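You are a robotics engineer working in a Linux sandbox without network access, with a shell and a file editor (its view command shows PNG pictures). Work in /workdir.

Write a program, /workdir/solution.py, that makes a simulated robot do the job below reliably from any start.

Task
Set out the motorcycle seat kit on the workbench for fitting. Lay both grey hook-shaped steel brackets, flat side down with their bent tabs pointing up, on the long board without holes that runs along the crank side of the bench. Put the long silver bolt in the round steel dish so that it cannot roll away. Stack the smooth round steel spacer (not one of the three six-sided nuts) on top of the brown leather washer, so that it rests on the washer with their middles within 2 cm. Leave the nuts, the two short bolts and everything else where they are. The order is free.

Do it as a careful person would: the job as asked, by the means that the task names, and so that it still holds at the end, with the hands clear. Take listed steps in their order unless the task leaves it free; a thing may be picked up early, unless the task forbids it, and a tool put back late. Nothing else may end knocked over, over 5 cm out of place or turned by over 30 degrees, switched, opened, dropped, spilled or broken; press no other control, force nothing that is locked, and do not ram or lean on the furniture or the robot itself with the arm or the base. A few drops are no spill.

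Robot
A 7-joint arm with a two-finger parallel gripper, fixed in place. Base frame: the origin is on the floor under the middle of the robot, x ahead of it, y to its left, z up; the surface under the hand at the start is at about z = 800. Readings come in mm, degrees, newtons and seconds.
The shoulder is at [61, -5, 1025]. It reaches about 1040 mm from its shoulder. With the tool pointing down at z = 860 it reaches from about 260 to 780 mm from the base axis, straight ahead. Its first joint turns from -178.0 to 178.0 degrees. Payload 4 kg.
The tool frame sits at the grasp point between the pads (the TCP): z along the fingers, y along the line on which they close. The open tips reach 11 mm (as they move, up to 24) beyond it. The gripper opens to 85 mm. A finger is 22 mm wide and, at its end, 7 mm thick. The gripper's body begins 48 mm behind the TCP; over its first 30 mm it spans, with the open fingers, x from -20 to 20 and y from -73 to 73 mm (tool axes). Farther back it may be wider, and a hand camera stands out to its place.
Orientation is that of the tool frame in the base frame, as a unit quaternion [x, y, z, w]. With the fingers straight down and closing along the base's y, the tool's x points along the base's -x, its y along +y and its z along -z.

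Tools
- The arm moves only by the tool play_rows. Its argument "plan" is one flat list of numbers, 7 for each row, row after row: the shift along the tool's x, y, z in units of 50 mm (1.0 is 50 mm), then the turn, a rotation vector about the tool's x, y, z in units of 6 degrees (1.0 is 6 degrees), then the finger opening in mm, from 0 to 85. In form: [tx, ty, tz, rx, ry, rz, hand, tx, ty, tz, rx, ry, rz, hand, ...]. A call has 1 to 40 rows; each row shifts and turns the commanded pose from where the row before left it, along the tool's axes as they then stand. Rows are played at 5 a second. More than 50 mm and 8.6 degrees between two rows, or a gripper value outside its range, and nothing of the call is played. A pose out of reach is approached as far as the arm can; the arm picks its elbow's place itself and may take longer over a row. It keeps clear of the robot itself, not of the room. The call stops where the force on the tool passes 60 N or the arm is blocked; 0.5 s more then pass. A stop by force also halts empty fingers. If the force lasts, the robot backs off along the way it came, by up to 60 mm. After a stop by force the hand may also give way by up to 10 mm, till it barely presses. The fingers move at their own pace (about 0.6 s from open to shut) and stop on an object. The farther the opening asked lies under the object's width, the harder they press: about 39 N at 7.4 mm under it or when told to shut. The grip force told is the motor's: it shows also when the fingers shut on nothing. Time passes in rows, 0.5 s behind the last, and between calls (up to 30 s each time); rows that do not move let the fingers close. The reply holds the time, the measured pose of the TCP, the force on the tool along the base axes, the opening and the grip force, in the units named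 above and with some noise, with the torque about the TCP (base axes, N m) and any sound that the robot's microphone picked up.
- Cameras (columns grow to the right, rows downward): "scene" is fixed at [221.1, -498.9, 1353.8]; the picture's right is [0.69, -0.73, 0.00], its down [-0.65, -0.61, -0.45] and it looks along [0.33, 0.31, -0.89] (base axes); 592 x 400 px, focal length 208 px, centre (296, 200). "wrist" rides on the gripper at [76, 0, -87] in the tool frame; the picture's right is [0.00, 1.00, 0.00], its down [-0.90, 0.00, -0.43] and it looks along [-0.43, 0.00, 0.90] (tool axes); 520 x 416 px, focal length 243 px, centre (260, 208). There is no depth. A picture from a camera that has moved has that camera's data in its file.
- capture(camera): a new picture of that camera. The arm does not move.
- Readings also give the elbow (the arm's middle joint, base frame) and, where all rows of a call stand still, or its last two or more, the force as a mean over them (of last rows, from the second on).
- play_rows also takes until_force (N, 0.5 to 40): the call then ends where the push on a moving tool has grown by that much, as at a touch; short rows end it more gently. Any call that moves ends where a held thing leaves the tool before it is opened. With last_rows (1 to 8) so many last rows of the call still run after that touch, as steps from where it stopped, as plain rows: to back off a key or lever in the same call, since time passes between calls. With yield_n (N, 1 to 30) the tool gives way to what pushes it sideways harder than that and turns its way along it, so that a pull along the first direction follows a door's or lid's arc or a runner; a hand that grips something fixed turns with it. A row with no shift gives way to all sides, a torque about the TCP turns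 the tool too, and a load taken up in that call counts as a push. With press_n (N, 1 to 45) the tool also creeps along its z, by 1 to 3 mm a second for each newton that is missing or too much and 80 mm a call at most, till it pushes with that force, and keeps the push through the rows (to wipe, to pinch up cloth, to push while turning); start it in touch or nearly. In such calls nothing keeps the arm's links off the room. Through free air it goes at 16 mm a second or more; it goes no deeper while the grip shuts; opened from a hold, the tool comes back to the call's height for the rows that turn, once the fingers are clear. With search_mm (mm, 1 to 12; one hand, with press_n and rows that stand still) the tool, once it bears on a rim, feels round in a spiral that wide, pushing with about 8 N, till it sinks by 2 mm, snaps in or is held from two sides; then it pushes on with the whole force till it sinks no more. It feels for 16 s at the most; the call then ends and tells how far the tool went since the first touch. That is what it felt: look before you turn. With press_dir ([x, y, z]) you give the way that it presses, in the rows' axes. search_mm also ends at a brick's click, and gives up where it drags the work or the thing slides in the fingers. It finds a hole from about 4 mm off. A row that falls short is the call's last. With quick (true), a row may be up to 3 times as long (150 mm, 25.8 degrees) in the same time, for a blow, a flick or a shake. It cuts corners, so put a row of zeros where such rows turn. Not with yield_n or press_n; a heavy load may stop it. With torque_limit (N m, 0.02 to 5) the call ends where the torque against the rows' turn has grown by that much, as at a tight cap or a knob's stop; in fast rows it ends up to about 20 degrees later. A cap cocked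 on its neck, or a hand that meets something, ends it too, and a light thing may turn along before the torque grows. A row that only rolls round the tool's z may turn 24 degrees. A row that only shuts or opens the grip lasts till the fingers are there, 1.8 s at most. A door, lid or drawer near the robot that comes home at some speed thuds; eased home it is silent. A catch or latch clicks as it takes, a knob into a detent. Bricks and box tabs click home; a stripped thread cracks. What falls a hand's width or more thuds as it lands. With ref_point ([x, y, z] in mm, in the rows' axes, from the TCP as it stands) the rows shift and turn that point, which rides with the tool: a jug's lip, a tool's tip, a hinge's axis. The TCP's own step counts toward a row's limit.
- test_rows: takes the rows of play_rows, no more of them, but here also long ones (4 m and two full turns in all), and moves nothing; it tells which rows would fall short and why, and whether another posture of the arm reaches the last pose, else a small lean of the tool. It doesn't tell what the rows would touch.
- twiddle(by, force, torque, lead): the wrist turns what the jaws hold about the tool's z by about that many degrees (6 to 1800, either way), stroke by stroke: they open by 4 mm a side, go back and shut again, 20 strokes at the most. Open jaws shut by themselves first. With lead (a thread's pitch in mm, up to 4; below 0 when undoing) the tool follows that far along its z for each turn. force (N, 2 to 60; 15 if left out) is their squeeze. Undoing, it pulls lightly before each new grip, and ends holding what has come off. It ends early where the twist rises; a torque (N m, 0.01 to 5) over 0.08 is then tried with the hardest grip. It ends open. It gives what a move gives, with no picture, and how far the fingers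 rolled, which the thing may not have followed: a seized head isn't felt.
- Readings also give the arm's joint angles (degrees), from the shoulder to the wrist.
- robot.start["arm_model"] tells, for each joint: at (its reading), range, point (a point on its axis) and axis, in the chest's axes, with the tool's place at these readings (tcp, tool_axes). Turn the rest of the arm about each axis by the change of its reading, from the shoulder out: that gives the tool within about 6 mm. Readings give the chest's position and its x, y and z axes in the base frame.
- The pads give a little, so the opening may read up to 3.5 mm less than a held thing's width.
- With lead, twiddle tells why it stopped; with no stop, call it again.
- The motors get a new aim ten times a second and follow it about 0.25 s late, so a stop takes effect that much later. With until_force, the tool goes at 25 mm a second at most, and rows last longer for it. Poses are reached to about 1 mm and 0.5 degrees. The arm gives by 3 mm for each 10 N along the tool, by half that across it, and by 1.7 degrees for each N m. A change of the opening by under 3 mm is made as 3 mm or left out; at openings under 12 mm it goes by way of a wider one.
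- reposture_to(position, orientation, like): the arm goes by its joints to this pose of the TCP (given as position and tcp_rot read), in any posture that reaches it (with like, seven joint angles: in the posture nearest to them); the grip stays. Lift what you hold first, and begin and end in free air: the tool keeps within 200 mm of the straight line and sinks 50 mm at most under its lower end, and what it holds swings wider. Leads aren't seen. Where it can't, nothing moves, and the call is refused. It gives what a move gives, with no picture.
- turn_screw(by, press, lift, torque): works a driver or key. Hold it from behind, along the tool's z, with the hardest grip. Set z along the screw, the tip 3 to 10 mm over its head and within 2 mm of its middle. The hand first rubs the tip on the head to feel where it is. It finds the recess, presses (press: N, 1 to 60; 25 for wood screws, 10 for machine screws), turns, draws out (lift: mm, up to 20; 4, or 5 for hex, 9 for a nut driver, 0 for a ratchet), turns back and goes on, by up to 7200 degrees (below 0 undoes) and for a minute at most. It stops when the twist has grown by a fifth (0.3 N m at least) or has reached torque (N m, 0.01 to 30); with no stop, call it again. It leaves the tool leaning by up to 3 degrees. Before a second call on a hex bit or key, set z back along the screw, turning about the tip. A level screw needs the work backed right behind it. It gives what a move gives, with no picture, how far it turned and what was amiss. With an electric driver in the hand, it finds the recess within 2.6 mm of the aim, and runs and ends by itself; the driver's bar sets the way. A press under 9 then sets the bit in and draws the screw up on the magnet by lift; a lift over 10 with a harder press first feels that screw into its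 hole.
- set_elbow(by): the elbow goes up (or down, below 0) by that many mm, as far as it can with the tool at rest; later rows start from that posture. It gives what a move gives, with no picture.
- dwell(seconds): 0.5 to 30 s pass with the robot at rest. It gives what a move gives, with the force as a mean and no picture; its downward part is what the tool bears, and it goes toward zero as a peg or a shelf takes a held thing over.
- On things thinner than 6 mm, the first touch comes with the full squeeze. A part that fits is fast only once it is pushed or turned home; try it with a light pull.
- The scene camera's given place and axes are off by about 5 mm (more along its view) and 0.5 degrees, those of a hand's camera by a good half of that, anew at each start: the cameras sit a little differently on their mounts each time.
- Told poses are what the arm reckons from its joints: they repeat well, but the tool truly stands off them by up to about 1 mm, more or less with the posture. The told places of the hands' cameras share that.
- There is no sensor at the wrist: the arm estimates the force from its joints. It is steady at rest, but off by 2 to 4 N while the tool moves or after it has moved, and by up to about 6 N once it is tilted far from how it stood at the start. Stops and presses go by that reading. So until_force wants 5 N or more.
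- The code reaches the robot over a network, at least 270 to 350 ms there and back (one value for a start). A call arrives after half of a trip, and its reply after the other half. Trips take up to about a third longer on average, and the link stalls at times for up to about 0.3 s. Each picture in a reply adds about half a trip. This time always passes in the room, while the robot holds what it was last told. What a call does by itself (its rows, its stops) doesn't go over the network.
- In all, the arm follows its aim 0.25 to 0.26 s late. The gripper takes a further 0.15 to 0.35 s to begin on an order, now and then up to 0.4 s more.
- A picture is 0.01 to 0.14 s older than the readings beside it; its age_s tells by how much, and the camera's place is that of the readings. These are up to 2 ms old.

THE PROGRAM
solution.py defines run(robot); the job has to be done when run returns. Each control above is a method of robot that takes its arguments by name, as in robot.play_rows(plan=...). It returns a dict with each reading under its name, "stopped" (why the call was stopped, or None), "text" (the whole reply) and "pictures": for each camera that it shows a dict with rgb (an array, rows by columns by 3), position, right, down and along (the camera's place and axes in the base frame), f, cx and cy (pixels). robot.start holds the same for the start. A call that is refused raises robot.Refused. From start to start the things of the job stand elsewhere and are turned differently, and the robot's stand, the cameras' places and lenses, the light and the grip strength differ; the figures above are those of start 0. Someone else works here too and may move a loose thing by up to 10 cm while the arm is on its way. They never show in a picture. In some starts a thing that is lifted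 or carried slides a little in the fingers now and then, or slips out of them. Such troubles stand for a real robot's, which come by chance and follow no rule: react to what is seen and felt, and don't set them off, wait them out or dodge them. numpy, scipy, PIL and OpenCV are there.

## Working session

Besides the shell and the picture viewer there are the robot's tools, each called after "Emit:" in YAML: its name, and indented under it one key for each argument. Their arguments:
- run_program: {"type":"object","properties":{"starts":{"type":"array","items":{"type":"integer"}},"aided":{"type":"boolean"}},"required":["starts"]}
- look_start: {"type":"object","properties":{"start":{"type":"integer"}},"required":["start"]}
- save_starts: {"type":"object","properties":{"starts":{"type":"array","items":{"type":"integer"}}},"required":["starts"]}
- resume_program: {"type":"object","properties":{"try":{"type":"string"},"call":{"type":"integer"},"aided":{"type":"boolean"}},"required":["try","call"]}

Start 0 reads:
time: 0.0
position: [520.0, -158.8, 1031.4]
tcp_rot: [0.0, 1.0, 0.0, 0.001]
force: [0.0, 0.0, 0.0]
torque: [0.0, 0.0, 0.0]
width: 85.3
grip_force: 0.1
joint angles: [6.1, 28.2, 41.6, 77.9, -18.6, 80.7, -145.0]
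elbow: [261.8, 14.1, 1394.0]
chest position: [0.0, -0.2, 1024.8]
chest axes: [[1.0, -0.0004, 0.0], [0.0004, 1.0, 0.0], [0.0, 0.0, 1.0]]
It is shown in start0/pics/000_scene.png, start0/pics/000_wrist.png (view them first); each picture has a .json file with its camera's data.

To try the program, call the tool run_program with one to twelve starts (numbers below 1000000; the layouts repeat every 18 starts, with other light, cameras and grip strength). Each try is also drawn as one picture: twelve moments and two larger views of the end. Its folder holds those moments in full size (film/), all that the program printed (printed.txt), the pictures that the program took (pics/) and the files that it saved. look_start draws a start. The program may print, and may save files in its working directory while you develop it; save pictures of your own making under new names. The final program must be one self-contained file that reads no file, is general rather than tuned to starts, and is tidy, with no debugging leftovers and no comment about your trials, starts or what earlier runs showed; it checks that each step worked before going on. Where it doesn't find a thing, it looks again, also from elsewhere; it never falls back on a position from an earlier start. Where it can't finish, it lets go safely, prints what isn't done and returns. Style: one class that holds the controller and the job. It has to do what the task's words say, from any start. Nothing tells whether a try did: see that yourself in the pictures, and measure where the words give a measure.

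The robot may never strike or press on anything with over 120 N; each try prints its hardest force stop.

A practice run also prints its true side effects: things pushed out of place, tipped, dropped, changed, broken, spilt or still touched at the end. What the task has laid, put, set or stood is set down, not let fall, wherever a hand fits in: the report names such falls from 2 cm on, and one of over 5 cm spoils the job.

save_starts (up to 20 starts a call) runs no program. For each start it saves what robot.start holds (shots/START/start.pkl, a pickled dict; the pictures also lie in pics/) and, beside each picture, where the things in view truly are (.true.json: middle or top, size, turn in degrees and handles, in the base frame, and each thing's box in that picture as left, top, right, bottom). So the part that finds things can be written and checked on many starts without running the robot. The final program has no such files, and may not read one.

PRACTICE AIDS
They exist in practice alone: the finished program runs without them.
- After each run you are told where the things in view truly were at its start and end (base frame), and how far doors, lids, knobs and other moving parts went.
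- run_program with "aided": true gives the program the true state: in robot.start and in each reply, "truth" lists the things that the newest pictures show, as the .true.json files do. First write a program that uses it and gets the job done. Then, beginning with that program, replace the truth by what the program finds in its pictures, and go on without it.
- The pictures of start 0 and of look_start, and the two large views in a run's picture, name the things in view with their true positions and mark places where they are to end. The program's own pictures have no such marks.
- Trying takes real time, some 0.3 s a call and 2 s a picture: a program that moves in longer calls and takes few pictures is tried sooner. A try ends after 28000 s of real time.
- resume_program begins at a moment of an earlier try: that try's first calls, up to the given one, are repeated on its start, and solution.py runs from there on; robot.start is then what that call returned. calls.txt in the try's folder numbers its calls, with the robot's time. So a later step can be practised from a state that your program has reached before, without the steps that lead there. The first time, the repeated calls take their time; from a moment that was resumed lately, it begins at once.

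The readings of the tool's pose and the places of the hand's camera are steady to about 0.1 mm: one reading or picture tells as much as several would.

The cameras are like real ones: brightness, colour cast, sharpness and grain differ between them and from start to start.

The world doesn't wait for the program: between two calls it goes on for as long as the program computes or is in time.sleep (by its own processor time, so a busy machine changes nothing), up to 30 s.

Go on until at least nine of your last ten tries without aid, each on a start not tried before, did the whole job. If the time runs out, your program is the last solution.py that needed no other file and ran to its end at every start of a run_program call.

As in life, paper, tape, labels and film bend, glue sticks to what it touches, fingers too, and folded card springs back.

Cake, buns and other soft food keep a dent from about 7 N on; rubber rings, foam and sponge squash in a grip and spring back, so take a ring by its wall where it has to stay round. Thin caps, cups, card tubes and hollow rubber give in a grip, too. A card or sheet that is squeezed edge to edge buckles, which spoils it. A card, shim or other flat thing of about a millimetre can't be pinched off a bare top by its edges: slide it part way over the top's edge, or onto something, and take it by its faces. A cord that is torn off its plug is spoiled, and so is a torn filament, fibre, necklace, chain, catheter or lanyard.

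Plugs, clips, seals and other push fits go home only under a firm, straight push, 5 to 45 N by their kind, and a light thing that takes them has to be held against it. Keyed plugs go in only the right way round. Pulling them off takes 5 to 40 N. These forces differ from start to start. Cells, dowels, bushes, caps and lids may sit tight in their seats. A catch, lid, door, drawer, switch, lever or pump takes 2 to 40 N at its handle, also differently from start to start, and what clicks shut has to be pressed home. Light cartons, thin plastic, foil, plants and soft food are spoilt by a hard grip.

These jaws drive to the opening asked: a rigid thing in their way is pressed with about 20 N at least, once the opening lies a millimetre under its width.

```bash
cd /workdir; ls -laR . | head -50; cat start0/pics/*.json; nproc; python3 -c "import cv2, scipy, numpy; print(cv2.__version__, scipy.__version__, numpy.__version__)"; pip list 2>/dev/null
```

```text
.:
total 16
drwxr-xr-x  4 agent agent 4096 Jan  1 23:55 .
drwxr-xr-x 22 root  root  4096 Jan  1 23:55 ..
drwxr-xr-x  2 agent agent 4096 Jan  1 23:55 pics
drwxr-xr-x  3 agent agent 4096 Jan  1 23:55 start0

./pics:
total 8
drwxr-xr-x 2 agent agent 4096 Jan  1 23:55 .
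drwxr-xr-x 4 agent agent 4096 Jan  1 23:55 ..

./start0:
total 12
drwxr-xr-x 3 agent agent 4096 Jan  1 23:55 .
drwxr-xr-x 4 agent agent 4096 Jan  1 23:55 ..
drwxr-xr-x 2 agent agent 4096 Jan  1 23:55 pics

./start0/pics:
total 744
drwxr-xr-x 2 agent agent   4096 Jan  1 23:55 .
drwxr-xr-x 3 agent agent   4096 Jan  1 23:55 ..
-rw-r--r-- 1 agent agent    197 Jan  1  1970 000_scene.json
-rw-r--r-- 1 agent agent 386739 Jan  1  1970 000_scene.png
-rw-r--r-- 1 agent agent    196 Jan  1  1970 000_wrist.json
-rw-r--r-- 1 agent agent 354919 Jan  1  1970 000_wrist.png
{"position": [221.1, -498.9, 1353.8], "right": [0.6865, -0.7271, 0.0], "down": [-0.6499, -0.6136, -0.4485], "along": [0.3261, 0.3079, -0.8938], "f": 208.5, "cx": 296.0, "cy": 200.0, "age_s": 0.061}{"position": [444.2, -158.3, 1118.7], "right": [0.0008, 1.0, -0.0008], "down": [0.9024, -0.0003, 0.4309], "along": [0.4309, -0.0011, -0.9024], "f": 243.1, "cx": 260.0, "cy": 208.0, "age_s": 0.043}2
4.12.0 1.16.1 2.3.5
```

View /workdir/start0/pics/000_scene.png

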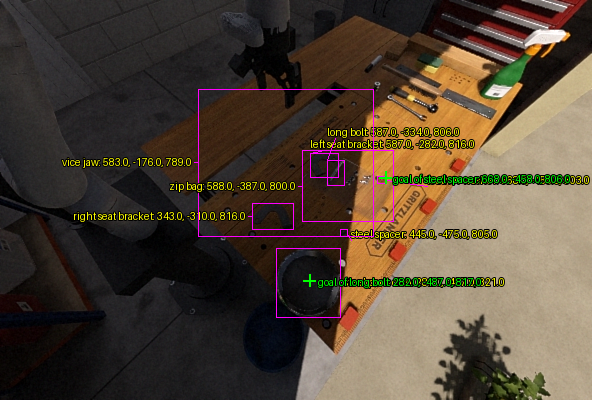

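View /workdir/start0/pics/000_wrist.png

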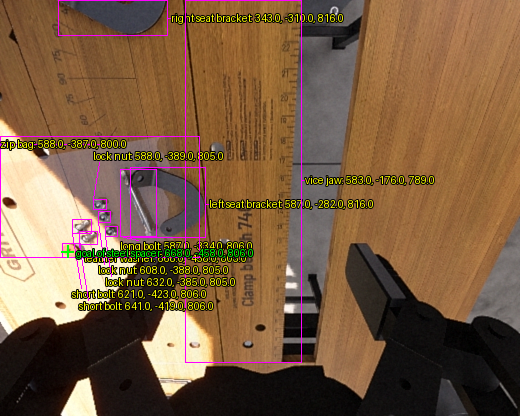

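Emit:
save_starts:
  starts: [0,1,2,3,4,5,6,7,8,9,10,11,12,13,14,15,16,17]

```text
shots/0: start.pkl, pics/000_scene.true.json, pics/000_wrist.true.json
shots/1: start.pkl, pics/000_scene.true.json, pics/000_wrist.true.json
shots/2: start.pkl, pics/000_scene.true.json, pics/000_wrist.true.json
shots/3: start.pkl, pics/000_scene.true.json, pics/000_wrist.true.json
shots/4: start.pkl, pics/000_scene.true.json, pics/000_wrist.true.json
shots/5: start.pkl, pics/000_scene.true.json, pics/000_wrist.true.json
shots/6: start.pkl, pics/000_scene.true.json, pics/000_wrist.true.json
shots/7: start.pkl, pics/000_scene.true.json, pics/000_wrist.true.json
shots/8: start.pkl, pics/000_scene.true.json, pics/000_wrist.true.json
shots/9: start.pkl, pics/000_scene.true.json, pics/000_wrist.true.json
shots/10: start.pkl, pics/000_scene.true.json, pics/000_wrist.true.json
shots/11: start.pkl, pics/000_scene.true.json, pics/000_wrist.true.json
shots/12: start.pkl, pics/000_scene.true.json, pics/000_wrist.true.json
shots/13: start.pkl, pics/000_scene.true.json, pics/000_wrist.true.json
shots/14: start.pkl, pics/000_scene.true.json, pics/000_wrist.true.json
shots/15: start.pkl, pics/000_scene.true.json, pics/000_wrist.true.json
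shots/16: start.pkl, pics/000_scene.true.json, pics/000_wrist.true.json
shots/17: start.pkl, pics/000_scene.true.json, pics/000_wrist.true.json
```

Emit:
look_start:
  start: 1

```text
time: 0.0
position: [125.1, -355.0, 1087.3]
tcp_rot: [-0.001, 1.0, 0.0, 0.0]
force: [0.0, 0.0, 0.0]
torque: [0.0, 0.0, 0.0]
width: 85.2
grip_force: 0.1
joint angles: [-79.3, 6.8, 0.6, 91.6, -0.1, 81.6, -100.0]
elbow: [64.0, -49.9, 1443.1]
chest position: [0.0, -0.1, 1024.9]
chest axes: [[1.0, 0.0, 0.0], [0.0, 1.0, 0.0], [0.0, 0.0, 1.0]]
pictures: runs/002_start1/pics/000_scene.png, runs/002_start1/pics/000_wrist.png
```

```bash
cd /workdir; ls -R shots/0 runs; cat shots/0/pics/*.true.json; python3 -c "
import pickle
d=pickle.load(open('shots/0/start.pkl','rb'))
for k,v in d.items():
    if k=='pictures':
        for c,p in v.items(): print(c,{a:(b if a!='rgb' else b.shape) for a,b in p.items()})
    else: print(k,v)
"
```

```text
runs:
002_start1

runs/002_start1:
pics

runs/002_start1/pics:
000_scene.json
000_scene.png
000_wrist.json
000_wrist.png

shots/0:
pics
start.pkl

shots/0/pics:
000_scene.json
000_scene.png
000_scene.true.json
000_wrist.json
000_wrist.png
000_wrist.true.json
{"time_s": 0.0, "things": [{"name": "right seat bracket", "centre": [343.0, -310.0, 816.0], "size": [113.0, 91.0, 32.0], "yaw": 92.0, "tilt": 0, "foot_top_z": [800.0, 832.0], "box": [252, 203, 293, 229]}, {"name": "left seat bracket", "centre": [587.0, -282.0, 816.0], "size": [111.0, 83.0, 32.0], "yaw": 180.0, "tilt": 0, "foot_top_z": [800.0, 832.0], "box": [310, 153, 338, 177]}, {"name": "long bolt", "centre": [587.0, -334.0, 806.0], "size": [15.0, 13.0, 100.0], "yaw": -78.0, "tilt": 92, "foot_top_z": [798.0, 813.0], "box": [327, 160, 344, 185]}, {"name": "steel parts dish", "centre": [282.0, -487.0, 821.0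], "size": [150.0, 146.0, 42.0], "yaw": 3.0, "tilt": 0, "foot_top_z": [800.0, 842.0], "box": [276, 248, 340, 317]}, {"name": "steel spacer", "centre": [445.0, -475.0, 805.0], "size": [18.0, 18.0, 11.0], "yaw": 23.0, "tilt": 0, "foot_top_z": [800.0, 811.0], "box": [340, 229, 347, 236]}, {"name": "leather washer", "centre": [668.0, -458.0, 803.0], "size": [24.0, 24.0, 4.0], "yaw": -15.0, "tilt": 179, "foot_top_z": [800.0, 805.0], "box": [377, 176, 386, 183]}, {"name": "vice jaw", "centre": [583.0, -176.0, 789.0], "moves": "slides", "axis": [0.0, 1.0, 0.0], "now": 0.0, "shut_open": [-2.0, 65.0], "box": [198, 89, 373, 236]}, {"name": "lock nut", "centre": [588.0, -389.0, 805.0], "size": [15.0, 13.0, 9.0], "yaw": -160.0, "tilt": 0, "foot_top_z": [800.0, 809.0]}, {"name": "zip bag", "centre": [588.0, -387.0, 800.0], "corners": [[531.0, -519.0, 801.0], [682.0, -495.0, 803.0], [644.0, -250.0, 800.0], [493.0, -274.0, 801.0]], "top_z": 805.0, "own_corners": [[644.0, -250.0, 800.0], [493.0, -274.0, 801.0], [531.0, -519.0, 801.0], [682.0, -495.0, 803.0]], "lies_open": 1.0, "box": [302, 150, 393, 221]}, {"name": "lock nut", "centre": [608.0, -388.0, 805.0], "size": [15.0, 13.0, 9.0], "yaw": -142.0, "tilt": 0, "foot_top_z": [800.0, 809.0]}, {"name": "lock nut", "centre": [632.0, -385.0, 805.0], "size": [15.0, 13.0, 9.0], "yaw": -172.0, "tilt": 0, "foot_top_z": [800.0, 809.0]}, {"name": "short bolt", "centre": [621.0, -423.0, 806.0], "size": [15.0, 13.0, 23.0], "yaw": -149.0, "tilt": 99, "foot_top_z": [797.0, 814.0]}, {"name": "short bolt", "centre": [641.0, -419.0, 806.0], "size": [15.0, 13.0, 23.0], "yaw": -150.0, "tilt": 99, "foot_top_z": [797.0, 814.0]}]}{"time_s": 0.0, "things": [{"name": "right seat bracket", "centre": [343.0, -310.0, 816.0], "size": [113.0, 91.0, 32.0], "yaw": 92.0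, "tilt": 0, "foot_top_z": [800.0, 832.0], "box": [58, 0, 167, 35]}, {"name": "left seat bracket", "centre": [587.0, -282.0, 816.0], "size": [111.0, 83.0, 32.0], "yaw": 180.0, "tilt": 0, "foot_top_z": [800.0, 832.0], "box": [130, 167, 205, 237]}, {"name": "long bolt", "centre": [587.0, -334.0, 806.0], "size": [15.0, 13.0, 100.0], "yaw": -78.0, "tilt": 92, "foot_top_z": [798.0, 813.0], "box": [120, 169, 156, 236]}, {"name": "steel parts dish", "centre": [282.0, -487.0, 821.0], "size": [150.0, 146.0, 42.0], "yaw": 3.0, "tilt": 0, "foot_top_z": [800.0, 842.0]}, {"name": "steel spacer", "centre": [445.0, -475.0, 805.0], "size": [18.0, 18.0, 11.0], "yaw": 23.0, "tilt": 0, "foot_top_z": [800.0, 811.0]}, {"name": "leather washer", "centre": [668.0, -458.0, 803.0], "size": [24.0, 24.0, 4.0], "yaw": -15.0, "tilt": 179, "foot_top_z": [800.0, 805.0], "box": [62, 243, 80, 257]}, {"name": "vice jaw", "centre": [583.0, -176.0, 789.0], "moves": "slides", "axis": [0.0, 1.0, 0.0], "now": 0.0, "shut_open": [-2.0, 65.0], "box": [185, 0, 301, 362]}, {"name": "lock nut", "centre": [588.0, -389.0, 805.0], "size": [15.0, 13.0, 9.0], "yaw": -160.0, "tilt": 0, "foot_top_z": [800.0, 809.0], "box": [93, 199, 106, 209]}, {"name": "zip bag", "centre": [588.0, -387.0, 800.0], "corners": [[531.0, -519.0, 801.0], [682.0, -495.0, 803.0], [644.0, -250.0, 800.0], [493.0, -274.0, 801.0]], "top_z": 805.0, "own_corners": [[644.0, -250.0, 800.0], [493.0, -274.0, 801.0], [531.0, -519.0, 801.0], [682.0, -495.0, 803.0]], "lies_open": 1.0, "box": [0, 136, 199, 257]}, {"name": "lock nut", "centre": [608.0, -388.0, 805.0], "size": [15.0, 13.0, 9.0], "yaw": -142.0, "tilt": 0, "foot_top_z": [800.0, 809.0], "box": [98, 211, 110, 222]}, {"name": "lock nut", "centre": [632.0, -385.0, 805.0], "size": [15.0, 13.0, 9.0], "yaw":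 -172.0, "tilt": 0, "foot_top_z": [800.0, 809.0], "box": [105, 226, 117, 236]}, {"name": "short bolt", "centre": [621.0, -423.0, 806.0], "size": [15.0, 13.0, 23.0], "yaw": -149.0, "tilt": 99, "foot_top_z": [797.0, 814.0], "box": [72, 219, 91, 233]}, {"name": "short bolt", "centre": [641.0, -419.0, 806.0], "size": [15.0, 13.0, 23.0], "yaw": -150.0, "tilt": 99, "foot_top_z": [797.0, 814.0], "box": [79, 231, 97, 244]}]}stopped None
text time: 0.0
position: [520.0, -158.8, 1031.4]
tcp_rot: [0.0, 1.0, 0.0, 0.001]
force: [0.0, 0.0, 0.0]
torque: [0.0, 0.0, 0.0]
width: 85.3
grip_force: 0.1
joint angles: [6.1, 28.2, 41.6, 77.9, -18.6, 80.7, -145.0]
elbow: [261.8, 14.1, 1394.0]
chest position: [0.0, -0.2, 1024.8]
chest axes: [[1.0, -0.0004, 0.0], [0.0004, 1.0, 0.0], [0.0, 0.0, 1.0]]
time 0.0
position [520.0, -158.8, 1031.4]
tcp_rot [0.0, 1.0, 0.0, 0.001]
force [0.0, 0.0, 0.0]
torque [0.0, 0.0, 0.0]
width 85.3
grip_force 0.1
joint angles [6.1, 28.2, 41.6, 77.9, -18.6, 80.7, -145.0]
elbow [261.8, 14.1, 1394.0]
chest position [0.0, -0.2, 1024.8]
chest axes [[1.0, -0.0004, 0.0], [0.0004, 1.0, 0.0], [0.0, 0.0, 1.0]]
scene {'position': array([ 221.1, -498.9, 1353.8]), 'right': array([ 0.6865, -0.7271,  0.    ]), 'down': array([-0.6499, -0.6136, -0.4485]), 'along': array([ 0.3261,  0.3079, -0.8938]), 'f': 208.5, 'cx': 296.0, 'cy': 200.0, 'age_s': 0.061, 'rgb': (400, 592, 3)}
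wrist {'position': array([ 444.2, -158.3, 1118.7]), 'right': array([ 8.e-04,  1.e+00, -8.e-04]), 'down': array([ 9.024e-01, -3.000e-04,  4.309e-01]), 'along': array([ 0.4309, -0.0011, -0.9024]), 'f': 243.1, 'cx': 260.0, 'cy': 208.0, 'age_s': 0.043, 'rgb': (416, 520, 3)}
arm_model {'at': [6.07, 28.23, 41.61, 77.87, -18.58, 80.71, -144.96], 'range': [[-175.0, 175.0], [-126.0, 126.0], [-175.0, 175.0], [2.0, 145.0], [-175.0, 175.0], [-117.0, 117.0], [-175.0, 175.0]], 'point': [[60.0, 0.0, -128.4], [60.6, -5.3, 0.0], [160.2, -1.2, 185.4], [262.3, 14.5, 368.7], [433.9, -98.5, 333.2], [519.6, -158.4, 316.2], [519.9, -158.3, 148.8]], 'axis': [[0.0, 0.0, 1.0], [-0.1057, 0.9944, 0.0], [-0.4703, -0.05, -0.8811], [0.5027, 0.8054, -0.3141], [-0.8079, 0.5669, 0.1606], [0.5745, 0.8185, 0.0004], [-0.0009, 0.0002, 1.0]], 'slides': [False, False, False, False, False, False, False], 'tcp': [520.0, -158.4, 6.7], 'tool_axes': [[-1.0, 0.0004, -0.0009], [0.0004, 1.0, -0.0002], [0.0009, -0.0002, -1.0]]}
```

View /workdir/runs/002_start1/pics/000_scene.png

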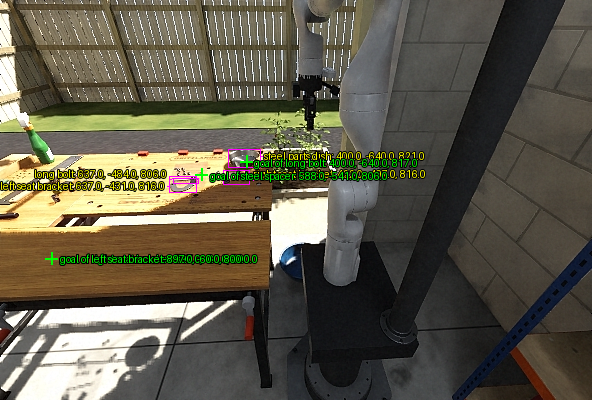

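```bash
cd /workdir; mkdir -p tmp; cat > tmp/mont.py <<'E'
import pickle, json, numpy as np, cv2
for g in range(3):
    rows=[]
    ims=[]
    for s in range(g*6,g*6+6):
        d=pickle.load(open(f'shots/{s}/start.pkl','rb'))
        a=d['pictures']['scene']['rgb'].copy(); 
        a=cv2.copyMakeBorder(a,0,max(0,420-a.shape[0]),0,max(0,640-a.shape[1]),0)[:420,:640].copy()
        cv2.putText(a,str(s),(5,20),0,0.8,(255,0,0),2)
        ims.append(a)
    m=np.vstack([np.hstack(ims[i:i+2]) for i in (0,2,4)])
    cv2.imwrite(f'tmp/scene{g}.png',m[:,:,::-1])
for s in range(18):
    d=pickle.load(open(f'shots/{s}/start.pkl','rb'))
    p=d['pictures']
    print(s,d['position'],d['tcp_rot'],d['joint angles'],d['chest position'])
    print('   ',p['scene']['position'],p['scene']['along'],p['scene']['f'],p['scene']['rgb'].shape,p['wrist']['f'],p['wrist']['rgb'].shape, p['wrist']['position']-d['position'],p['wrist']['along'])
E
python3 tmp/mont.py
python3 - <<'E'
import json
for s in range(18):
    t={}
    L=json.load(open(f'/workdir/shots/{s}/pics/000_scene.true.json'))['things']
    print(s)
    for o in L:
        print('   ',o['name'],o['centre'],o.get('size'),o.get('yaw'),o.get('tilt'),o.get('axis',''),o.get('now','')) if o['name'] not in('lock nut','short bolt') else None
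E
```

```text
0 [520.0, -158.8, 1031.4] [0.0, 1.0, 0.0, 0.001] [6.1, 28.2, 41.6, 77.9, -18.6, 80.7, -145.0] [0.0, -0.2, 1024.8]
    [ 221.1 -498.9 1353.8] [ 0.3261  0.3079 -0.8938] 208.5 (400, 592, 3) 243.1 (416, 520, 3) [-75.8   0.5  87.3] [ 0.4309 -0.0011 -0.9024]
1 [125.1, -355.0, 1087.3] [-0.001, 1.0, 0.0, 0.0] [-79.3, 6.8, 0.6, 91.6, -0.1, 81.6, -100.0] [0.0, -0.1, 1024.9]
    [ 219.9  497.  1352.7] [-0.0437 -0.8287 -0.5579] 256.1 (400, 592, 3) 243.1 (416, 520, 3) [-75.7   0.4  87.2] [ 4.310e-01 -6.000e-04 -9.023e-01]
2 [501.0, -112.6, 1061.8] [0.0, 1.0, 0.0, 0.0] [5.9, 21.2, 30.5, 79.6, -10.7, 82.1, -155.7] [0.0, -0.0, 1024.6]
    [  51.8 -648.8 1514.2] [ 0.5163  0.3332 -0.7889] 286.8 (400, 592, 3) 243.1 (416, 520, 3) [-75.5   0.4  87.3] [ 0.431  -0.     -0.9023]
3 [421.4, 183.9, 1110.2] [0.0, 1.0, 0.0, 0.0] [4.9, 14.8, -29.6, 79.5, 7.2, 87.5, 146.0] [0.1, 0.1, 1024.6]
    [ 401.9 -648.  1354.8] [ 0.5158  0.5757 -0.6344] 230.5 (400, 592, 3) 243.1 (416, 520, 3) [-75.7   0.3  87.3] [ 4.300e-01  4.000e-04 -9.028e-01]
4 [432.2, 155.9, 1109.6] [0.002, 1.0, 0.001, -0.001] [-2.8, 15.2, -34.1, 79.9, 8.3, 87.5, 149.0] [0.1, 0.1, 1024.7]
    [ 221.6 -648.3 1514.3] [ 0.458   0.4796 -0.7485] 282.4 (400, 592, 3) 243.1 (416, 520, 3) [-75.7   0.   87.4] [ 0.4289  0.0017 -0.9034]
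5 [459.9, -13.3, 1076.5] [0.001, 1.0, 0.001, 0.0] [125.3, -43.0, 79.6, 88.4, 42.7, 98.2, 138.0] [-0.0, 0.0, 1024.9]
    [ 220.4 -497.6 1511.3] [ 0.0758  0.3814 -0.9213] 219.4 (400, 592, 3) 243.1 (416, 520, 3) [-75.8   0.3  87.5] [ 4.292e-01  1.000e-04 -9.032e-01]
6 [138.0, -439.2, 1062.7] [0.0, 1.0, 0.0, 0.0] [-79.5, 18.9, 0.8, 80.5, -0.3, 80.7, -99.6] [0.0, -0.0, 1024.8]
    [ 398.8  497.1 1515.3] [-0.3417 -0.8055 -0.4841] 249.7 (400, 592, 3) 243.1 (416, 520, 3) [-75.8   0.1  87.2] [ 0.431   0.0015 -0.9024]
7 [213.6, -407.5, 1033.8] [0.001, 1.0, -0.001, 0.0] [-69.2, 18.2, 0.5, 86.8, -0.2, 75.0, -110.4] [-0.0, 0.0, 1024.7]
    [ 400.3  646.6 1355.7] [ 0.0802 -0.9338 -0.3486] 267.7 (400, 592, 3) 243.1 (416, 520, 3) [-76.    0.6  87.2] [ 0.4311 -0.0021 -0.9023]
8 [414.9, 198.5, 1086.0] [0.0, 1.0, 0.0, 0.0] [4.9, 15.8, -32.6, 83.3, 8.5, 83.4, 142.5] [-0.0, 0.1, 1024.7]
    [  52.  -498.4 1514.6] [ 0.5734  0.4634 -0.6756] 290.3 (400, 592, 3) 243.1 (416, 520, 3) [-75.8   0.3  87.4] [ 0.4283  0.0015 -0.9037]
9 [482.5, 42.1, 1030.7] [-0.001, 1.0, 0.001, 0.0] [-35.4, 30.0, -65.2, 87.7, 27.4, 79.9, 148.4] [0.0, -0.0, 1025.1]
    [ 220.3 -647.4 1354.6] [ 0.0789  0.7465 -0.6607] 256.0 (400, 592, 3) 243.1 (416, 520, 3) [-75.6  -0.1  87.4] [ 0.4292  0.0026 -0.9032]
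10 [367.7, 276.2, 1017.5] [0.0, 1.0, 0.0, 0.0] [34.9, 16.4, -9.1, 92.7, 2.7, 71.1, 135.5] [0.3, -0.2, 1024.7]
    [  50.3 -497.1 1515. ] [ 0.0718  0.8126 -0.5783] 249.8 (400, 592, 3) 243.1 (416, 520, 3) [-75.8   0.4  87.1] [ 0.4303  0.0022 -0.9027]
11 [324.2, 325.3, 1024.8] [0.0, 1.0, -0.001, 0.0] [50.0, 16.5, -1.0, 90.8, 0.3, 72.7, 128.9] [-0.1, 0.1, 1024.7]
    [  51.8 -498.2 1514.5] [ 0.4953  0.5124 -0.7015] 271.1 (400, 592, 3) 243.1 (416, 520, 3) [-77.3   0.3  86.4] [ 4.307e-01 -6.000e-04 -9.026e-01]
12 [425.2, 338.0, 1064.2] [0.0, 1.0, 0.0, 0.0] [42.7, 26.0, 0.0, 69.2, 0.0, 84.7, 137.4] [0.0, 0.1, 1024.9]
    [  52.5 -498.9 1514.7] [ 0.7057  0.3126 -0.6358] 234.8 (400, 592, 3) 243.1 (416, 520, 3) [-75.7   0.3  87.4] [ 0.4297  0.0018 -0.9029]
13 [457.9, 35.9, 1047.9] [0.0, 1.0, 0.0, -0.001] [-38.3, 24.1, -63.3, 89.7, 21.7, 79.8, 153.1] [0.0, -0.0, 1024.8]
    [ 219.7  498.2 1514. ] [-0.0949 -0.5243 -0.8462] 248.8 (400, 592, 3) 243.1 (416, 520, 3) [-75.6   0.   87.6] [ 0.4287 -0.     -0.9035]
14 [165.1, -428.8, 1049.1] [0.0, 1.0, 0.0, -0.001] [-76.3, 18.6, 0.1, 83.3, 0.0, 78.2, -103.6] [0.1, 0.2, 1024.8]
    [ 401.5  647.5 1515. ] [ 0.4071 -0.7287 -0.5506] 229.9 (400, 592, 3) 243.1 (416, 520, 3) [-75.5   0.3  87.8] [ 0.4281  0.0017 -0.9038]
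15 [347.3, -301.1, 1047.8] [0.0, 1.0, 0.0, -0.001] [-45.3, 15.2, 1.5, 88.3, -0.4, 76.5, -133.1] [0.1, 0.1, 1025.0]
    [ 399.6  646.8 1355.5] [-0.107  -0.8924 -0.4384] 304.7 (400, 592, 3) 243.1 (416, 520, 3) [-75.6   0.2  87.2] [ 4.296e-01  9.000e-04 -9.030e-01]
16 [524.7, -53.4, 1021.2] [0.0, 1.0, 0.0, -0.001] [21.7, 26.7, 44.6, 83.1, -18.8, 78.0, -156.3] [0.0, -0.1, 1024.9]
    [ 222.2 -648.5 1354.5] [ 0.6006  0.401  -0.6917] 208.9 (400, 592, 3) 243.1 (416, 520, 3) [-75.6   0.4  87.3] [ 0.4276 -0.0014 -0.904 ]
17 [250.3, -385.8, 1060.0] [0.0, 1.0, 0.0, 0.0] [-62.3, 16.7, 2.2, 84.0, -0.7, 79.3, -115.5] [-0.0, -0.2, 1024.6]
    [  52.1 -649.6 1354.1] [ 0.5932  0.1109 -0.7974] 244.6 (400, 592, 3) 243.1 (416, 520, 3) [-75.9   0.3  87.1] [ 4.292e-01  4.000e-04 -9.032e-01]
0
    right seat bracket [343.0, -310.0, 816.0] [113.0, 91.0, 32.0] 92.0 0  
    left seat bracket [587.0, -282.0, 816.0] [111.0, 83.0, 32.0] 180.0 0  
    long bolt [587.0, -334.0, 806.0] [15.0, 13.0, 100.0] -78.0 92  
    steel parts dish [282.0, -487.0, 821.0] [150.0, 146.0, 42.0] 3.0 0  
    steel spacer [445.0, -475.0, 805.0] [18.0, 18.0, 11.0] 23.0 0  
    leather washer [668.0, -458.0, 803.0] [24.0, 24.0, 4.0] -15.0 179  
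    vice jaw [583.0, -176.0, 789.0] None None None [0.0, 1.0, 0.0] 0.0
    zip bag [588.0, -387.0, 800.0] None None None  
1
    right seat bracket [422.0, -497.0, 816.0] [113.0, 91.0, 32.0] 3.0 0  Traceback (most recent call last):
  File "<stdin>", line 7, in <module>
KeyError: 'centre'
```

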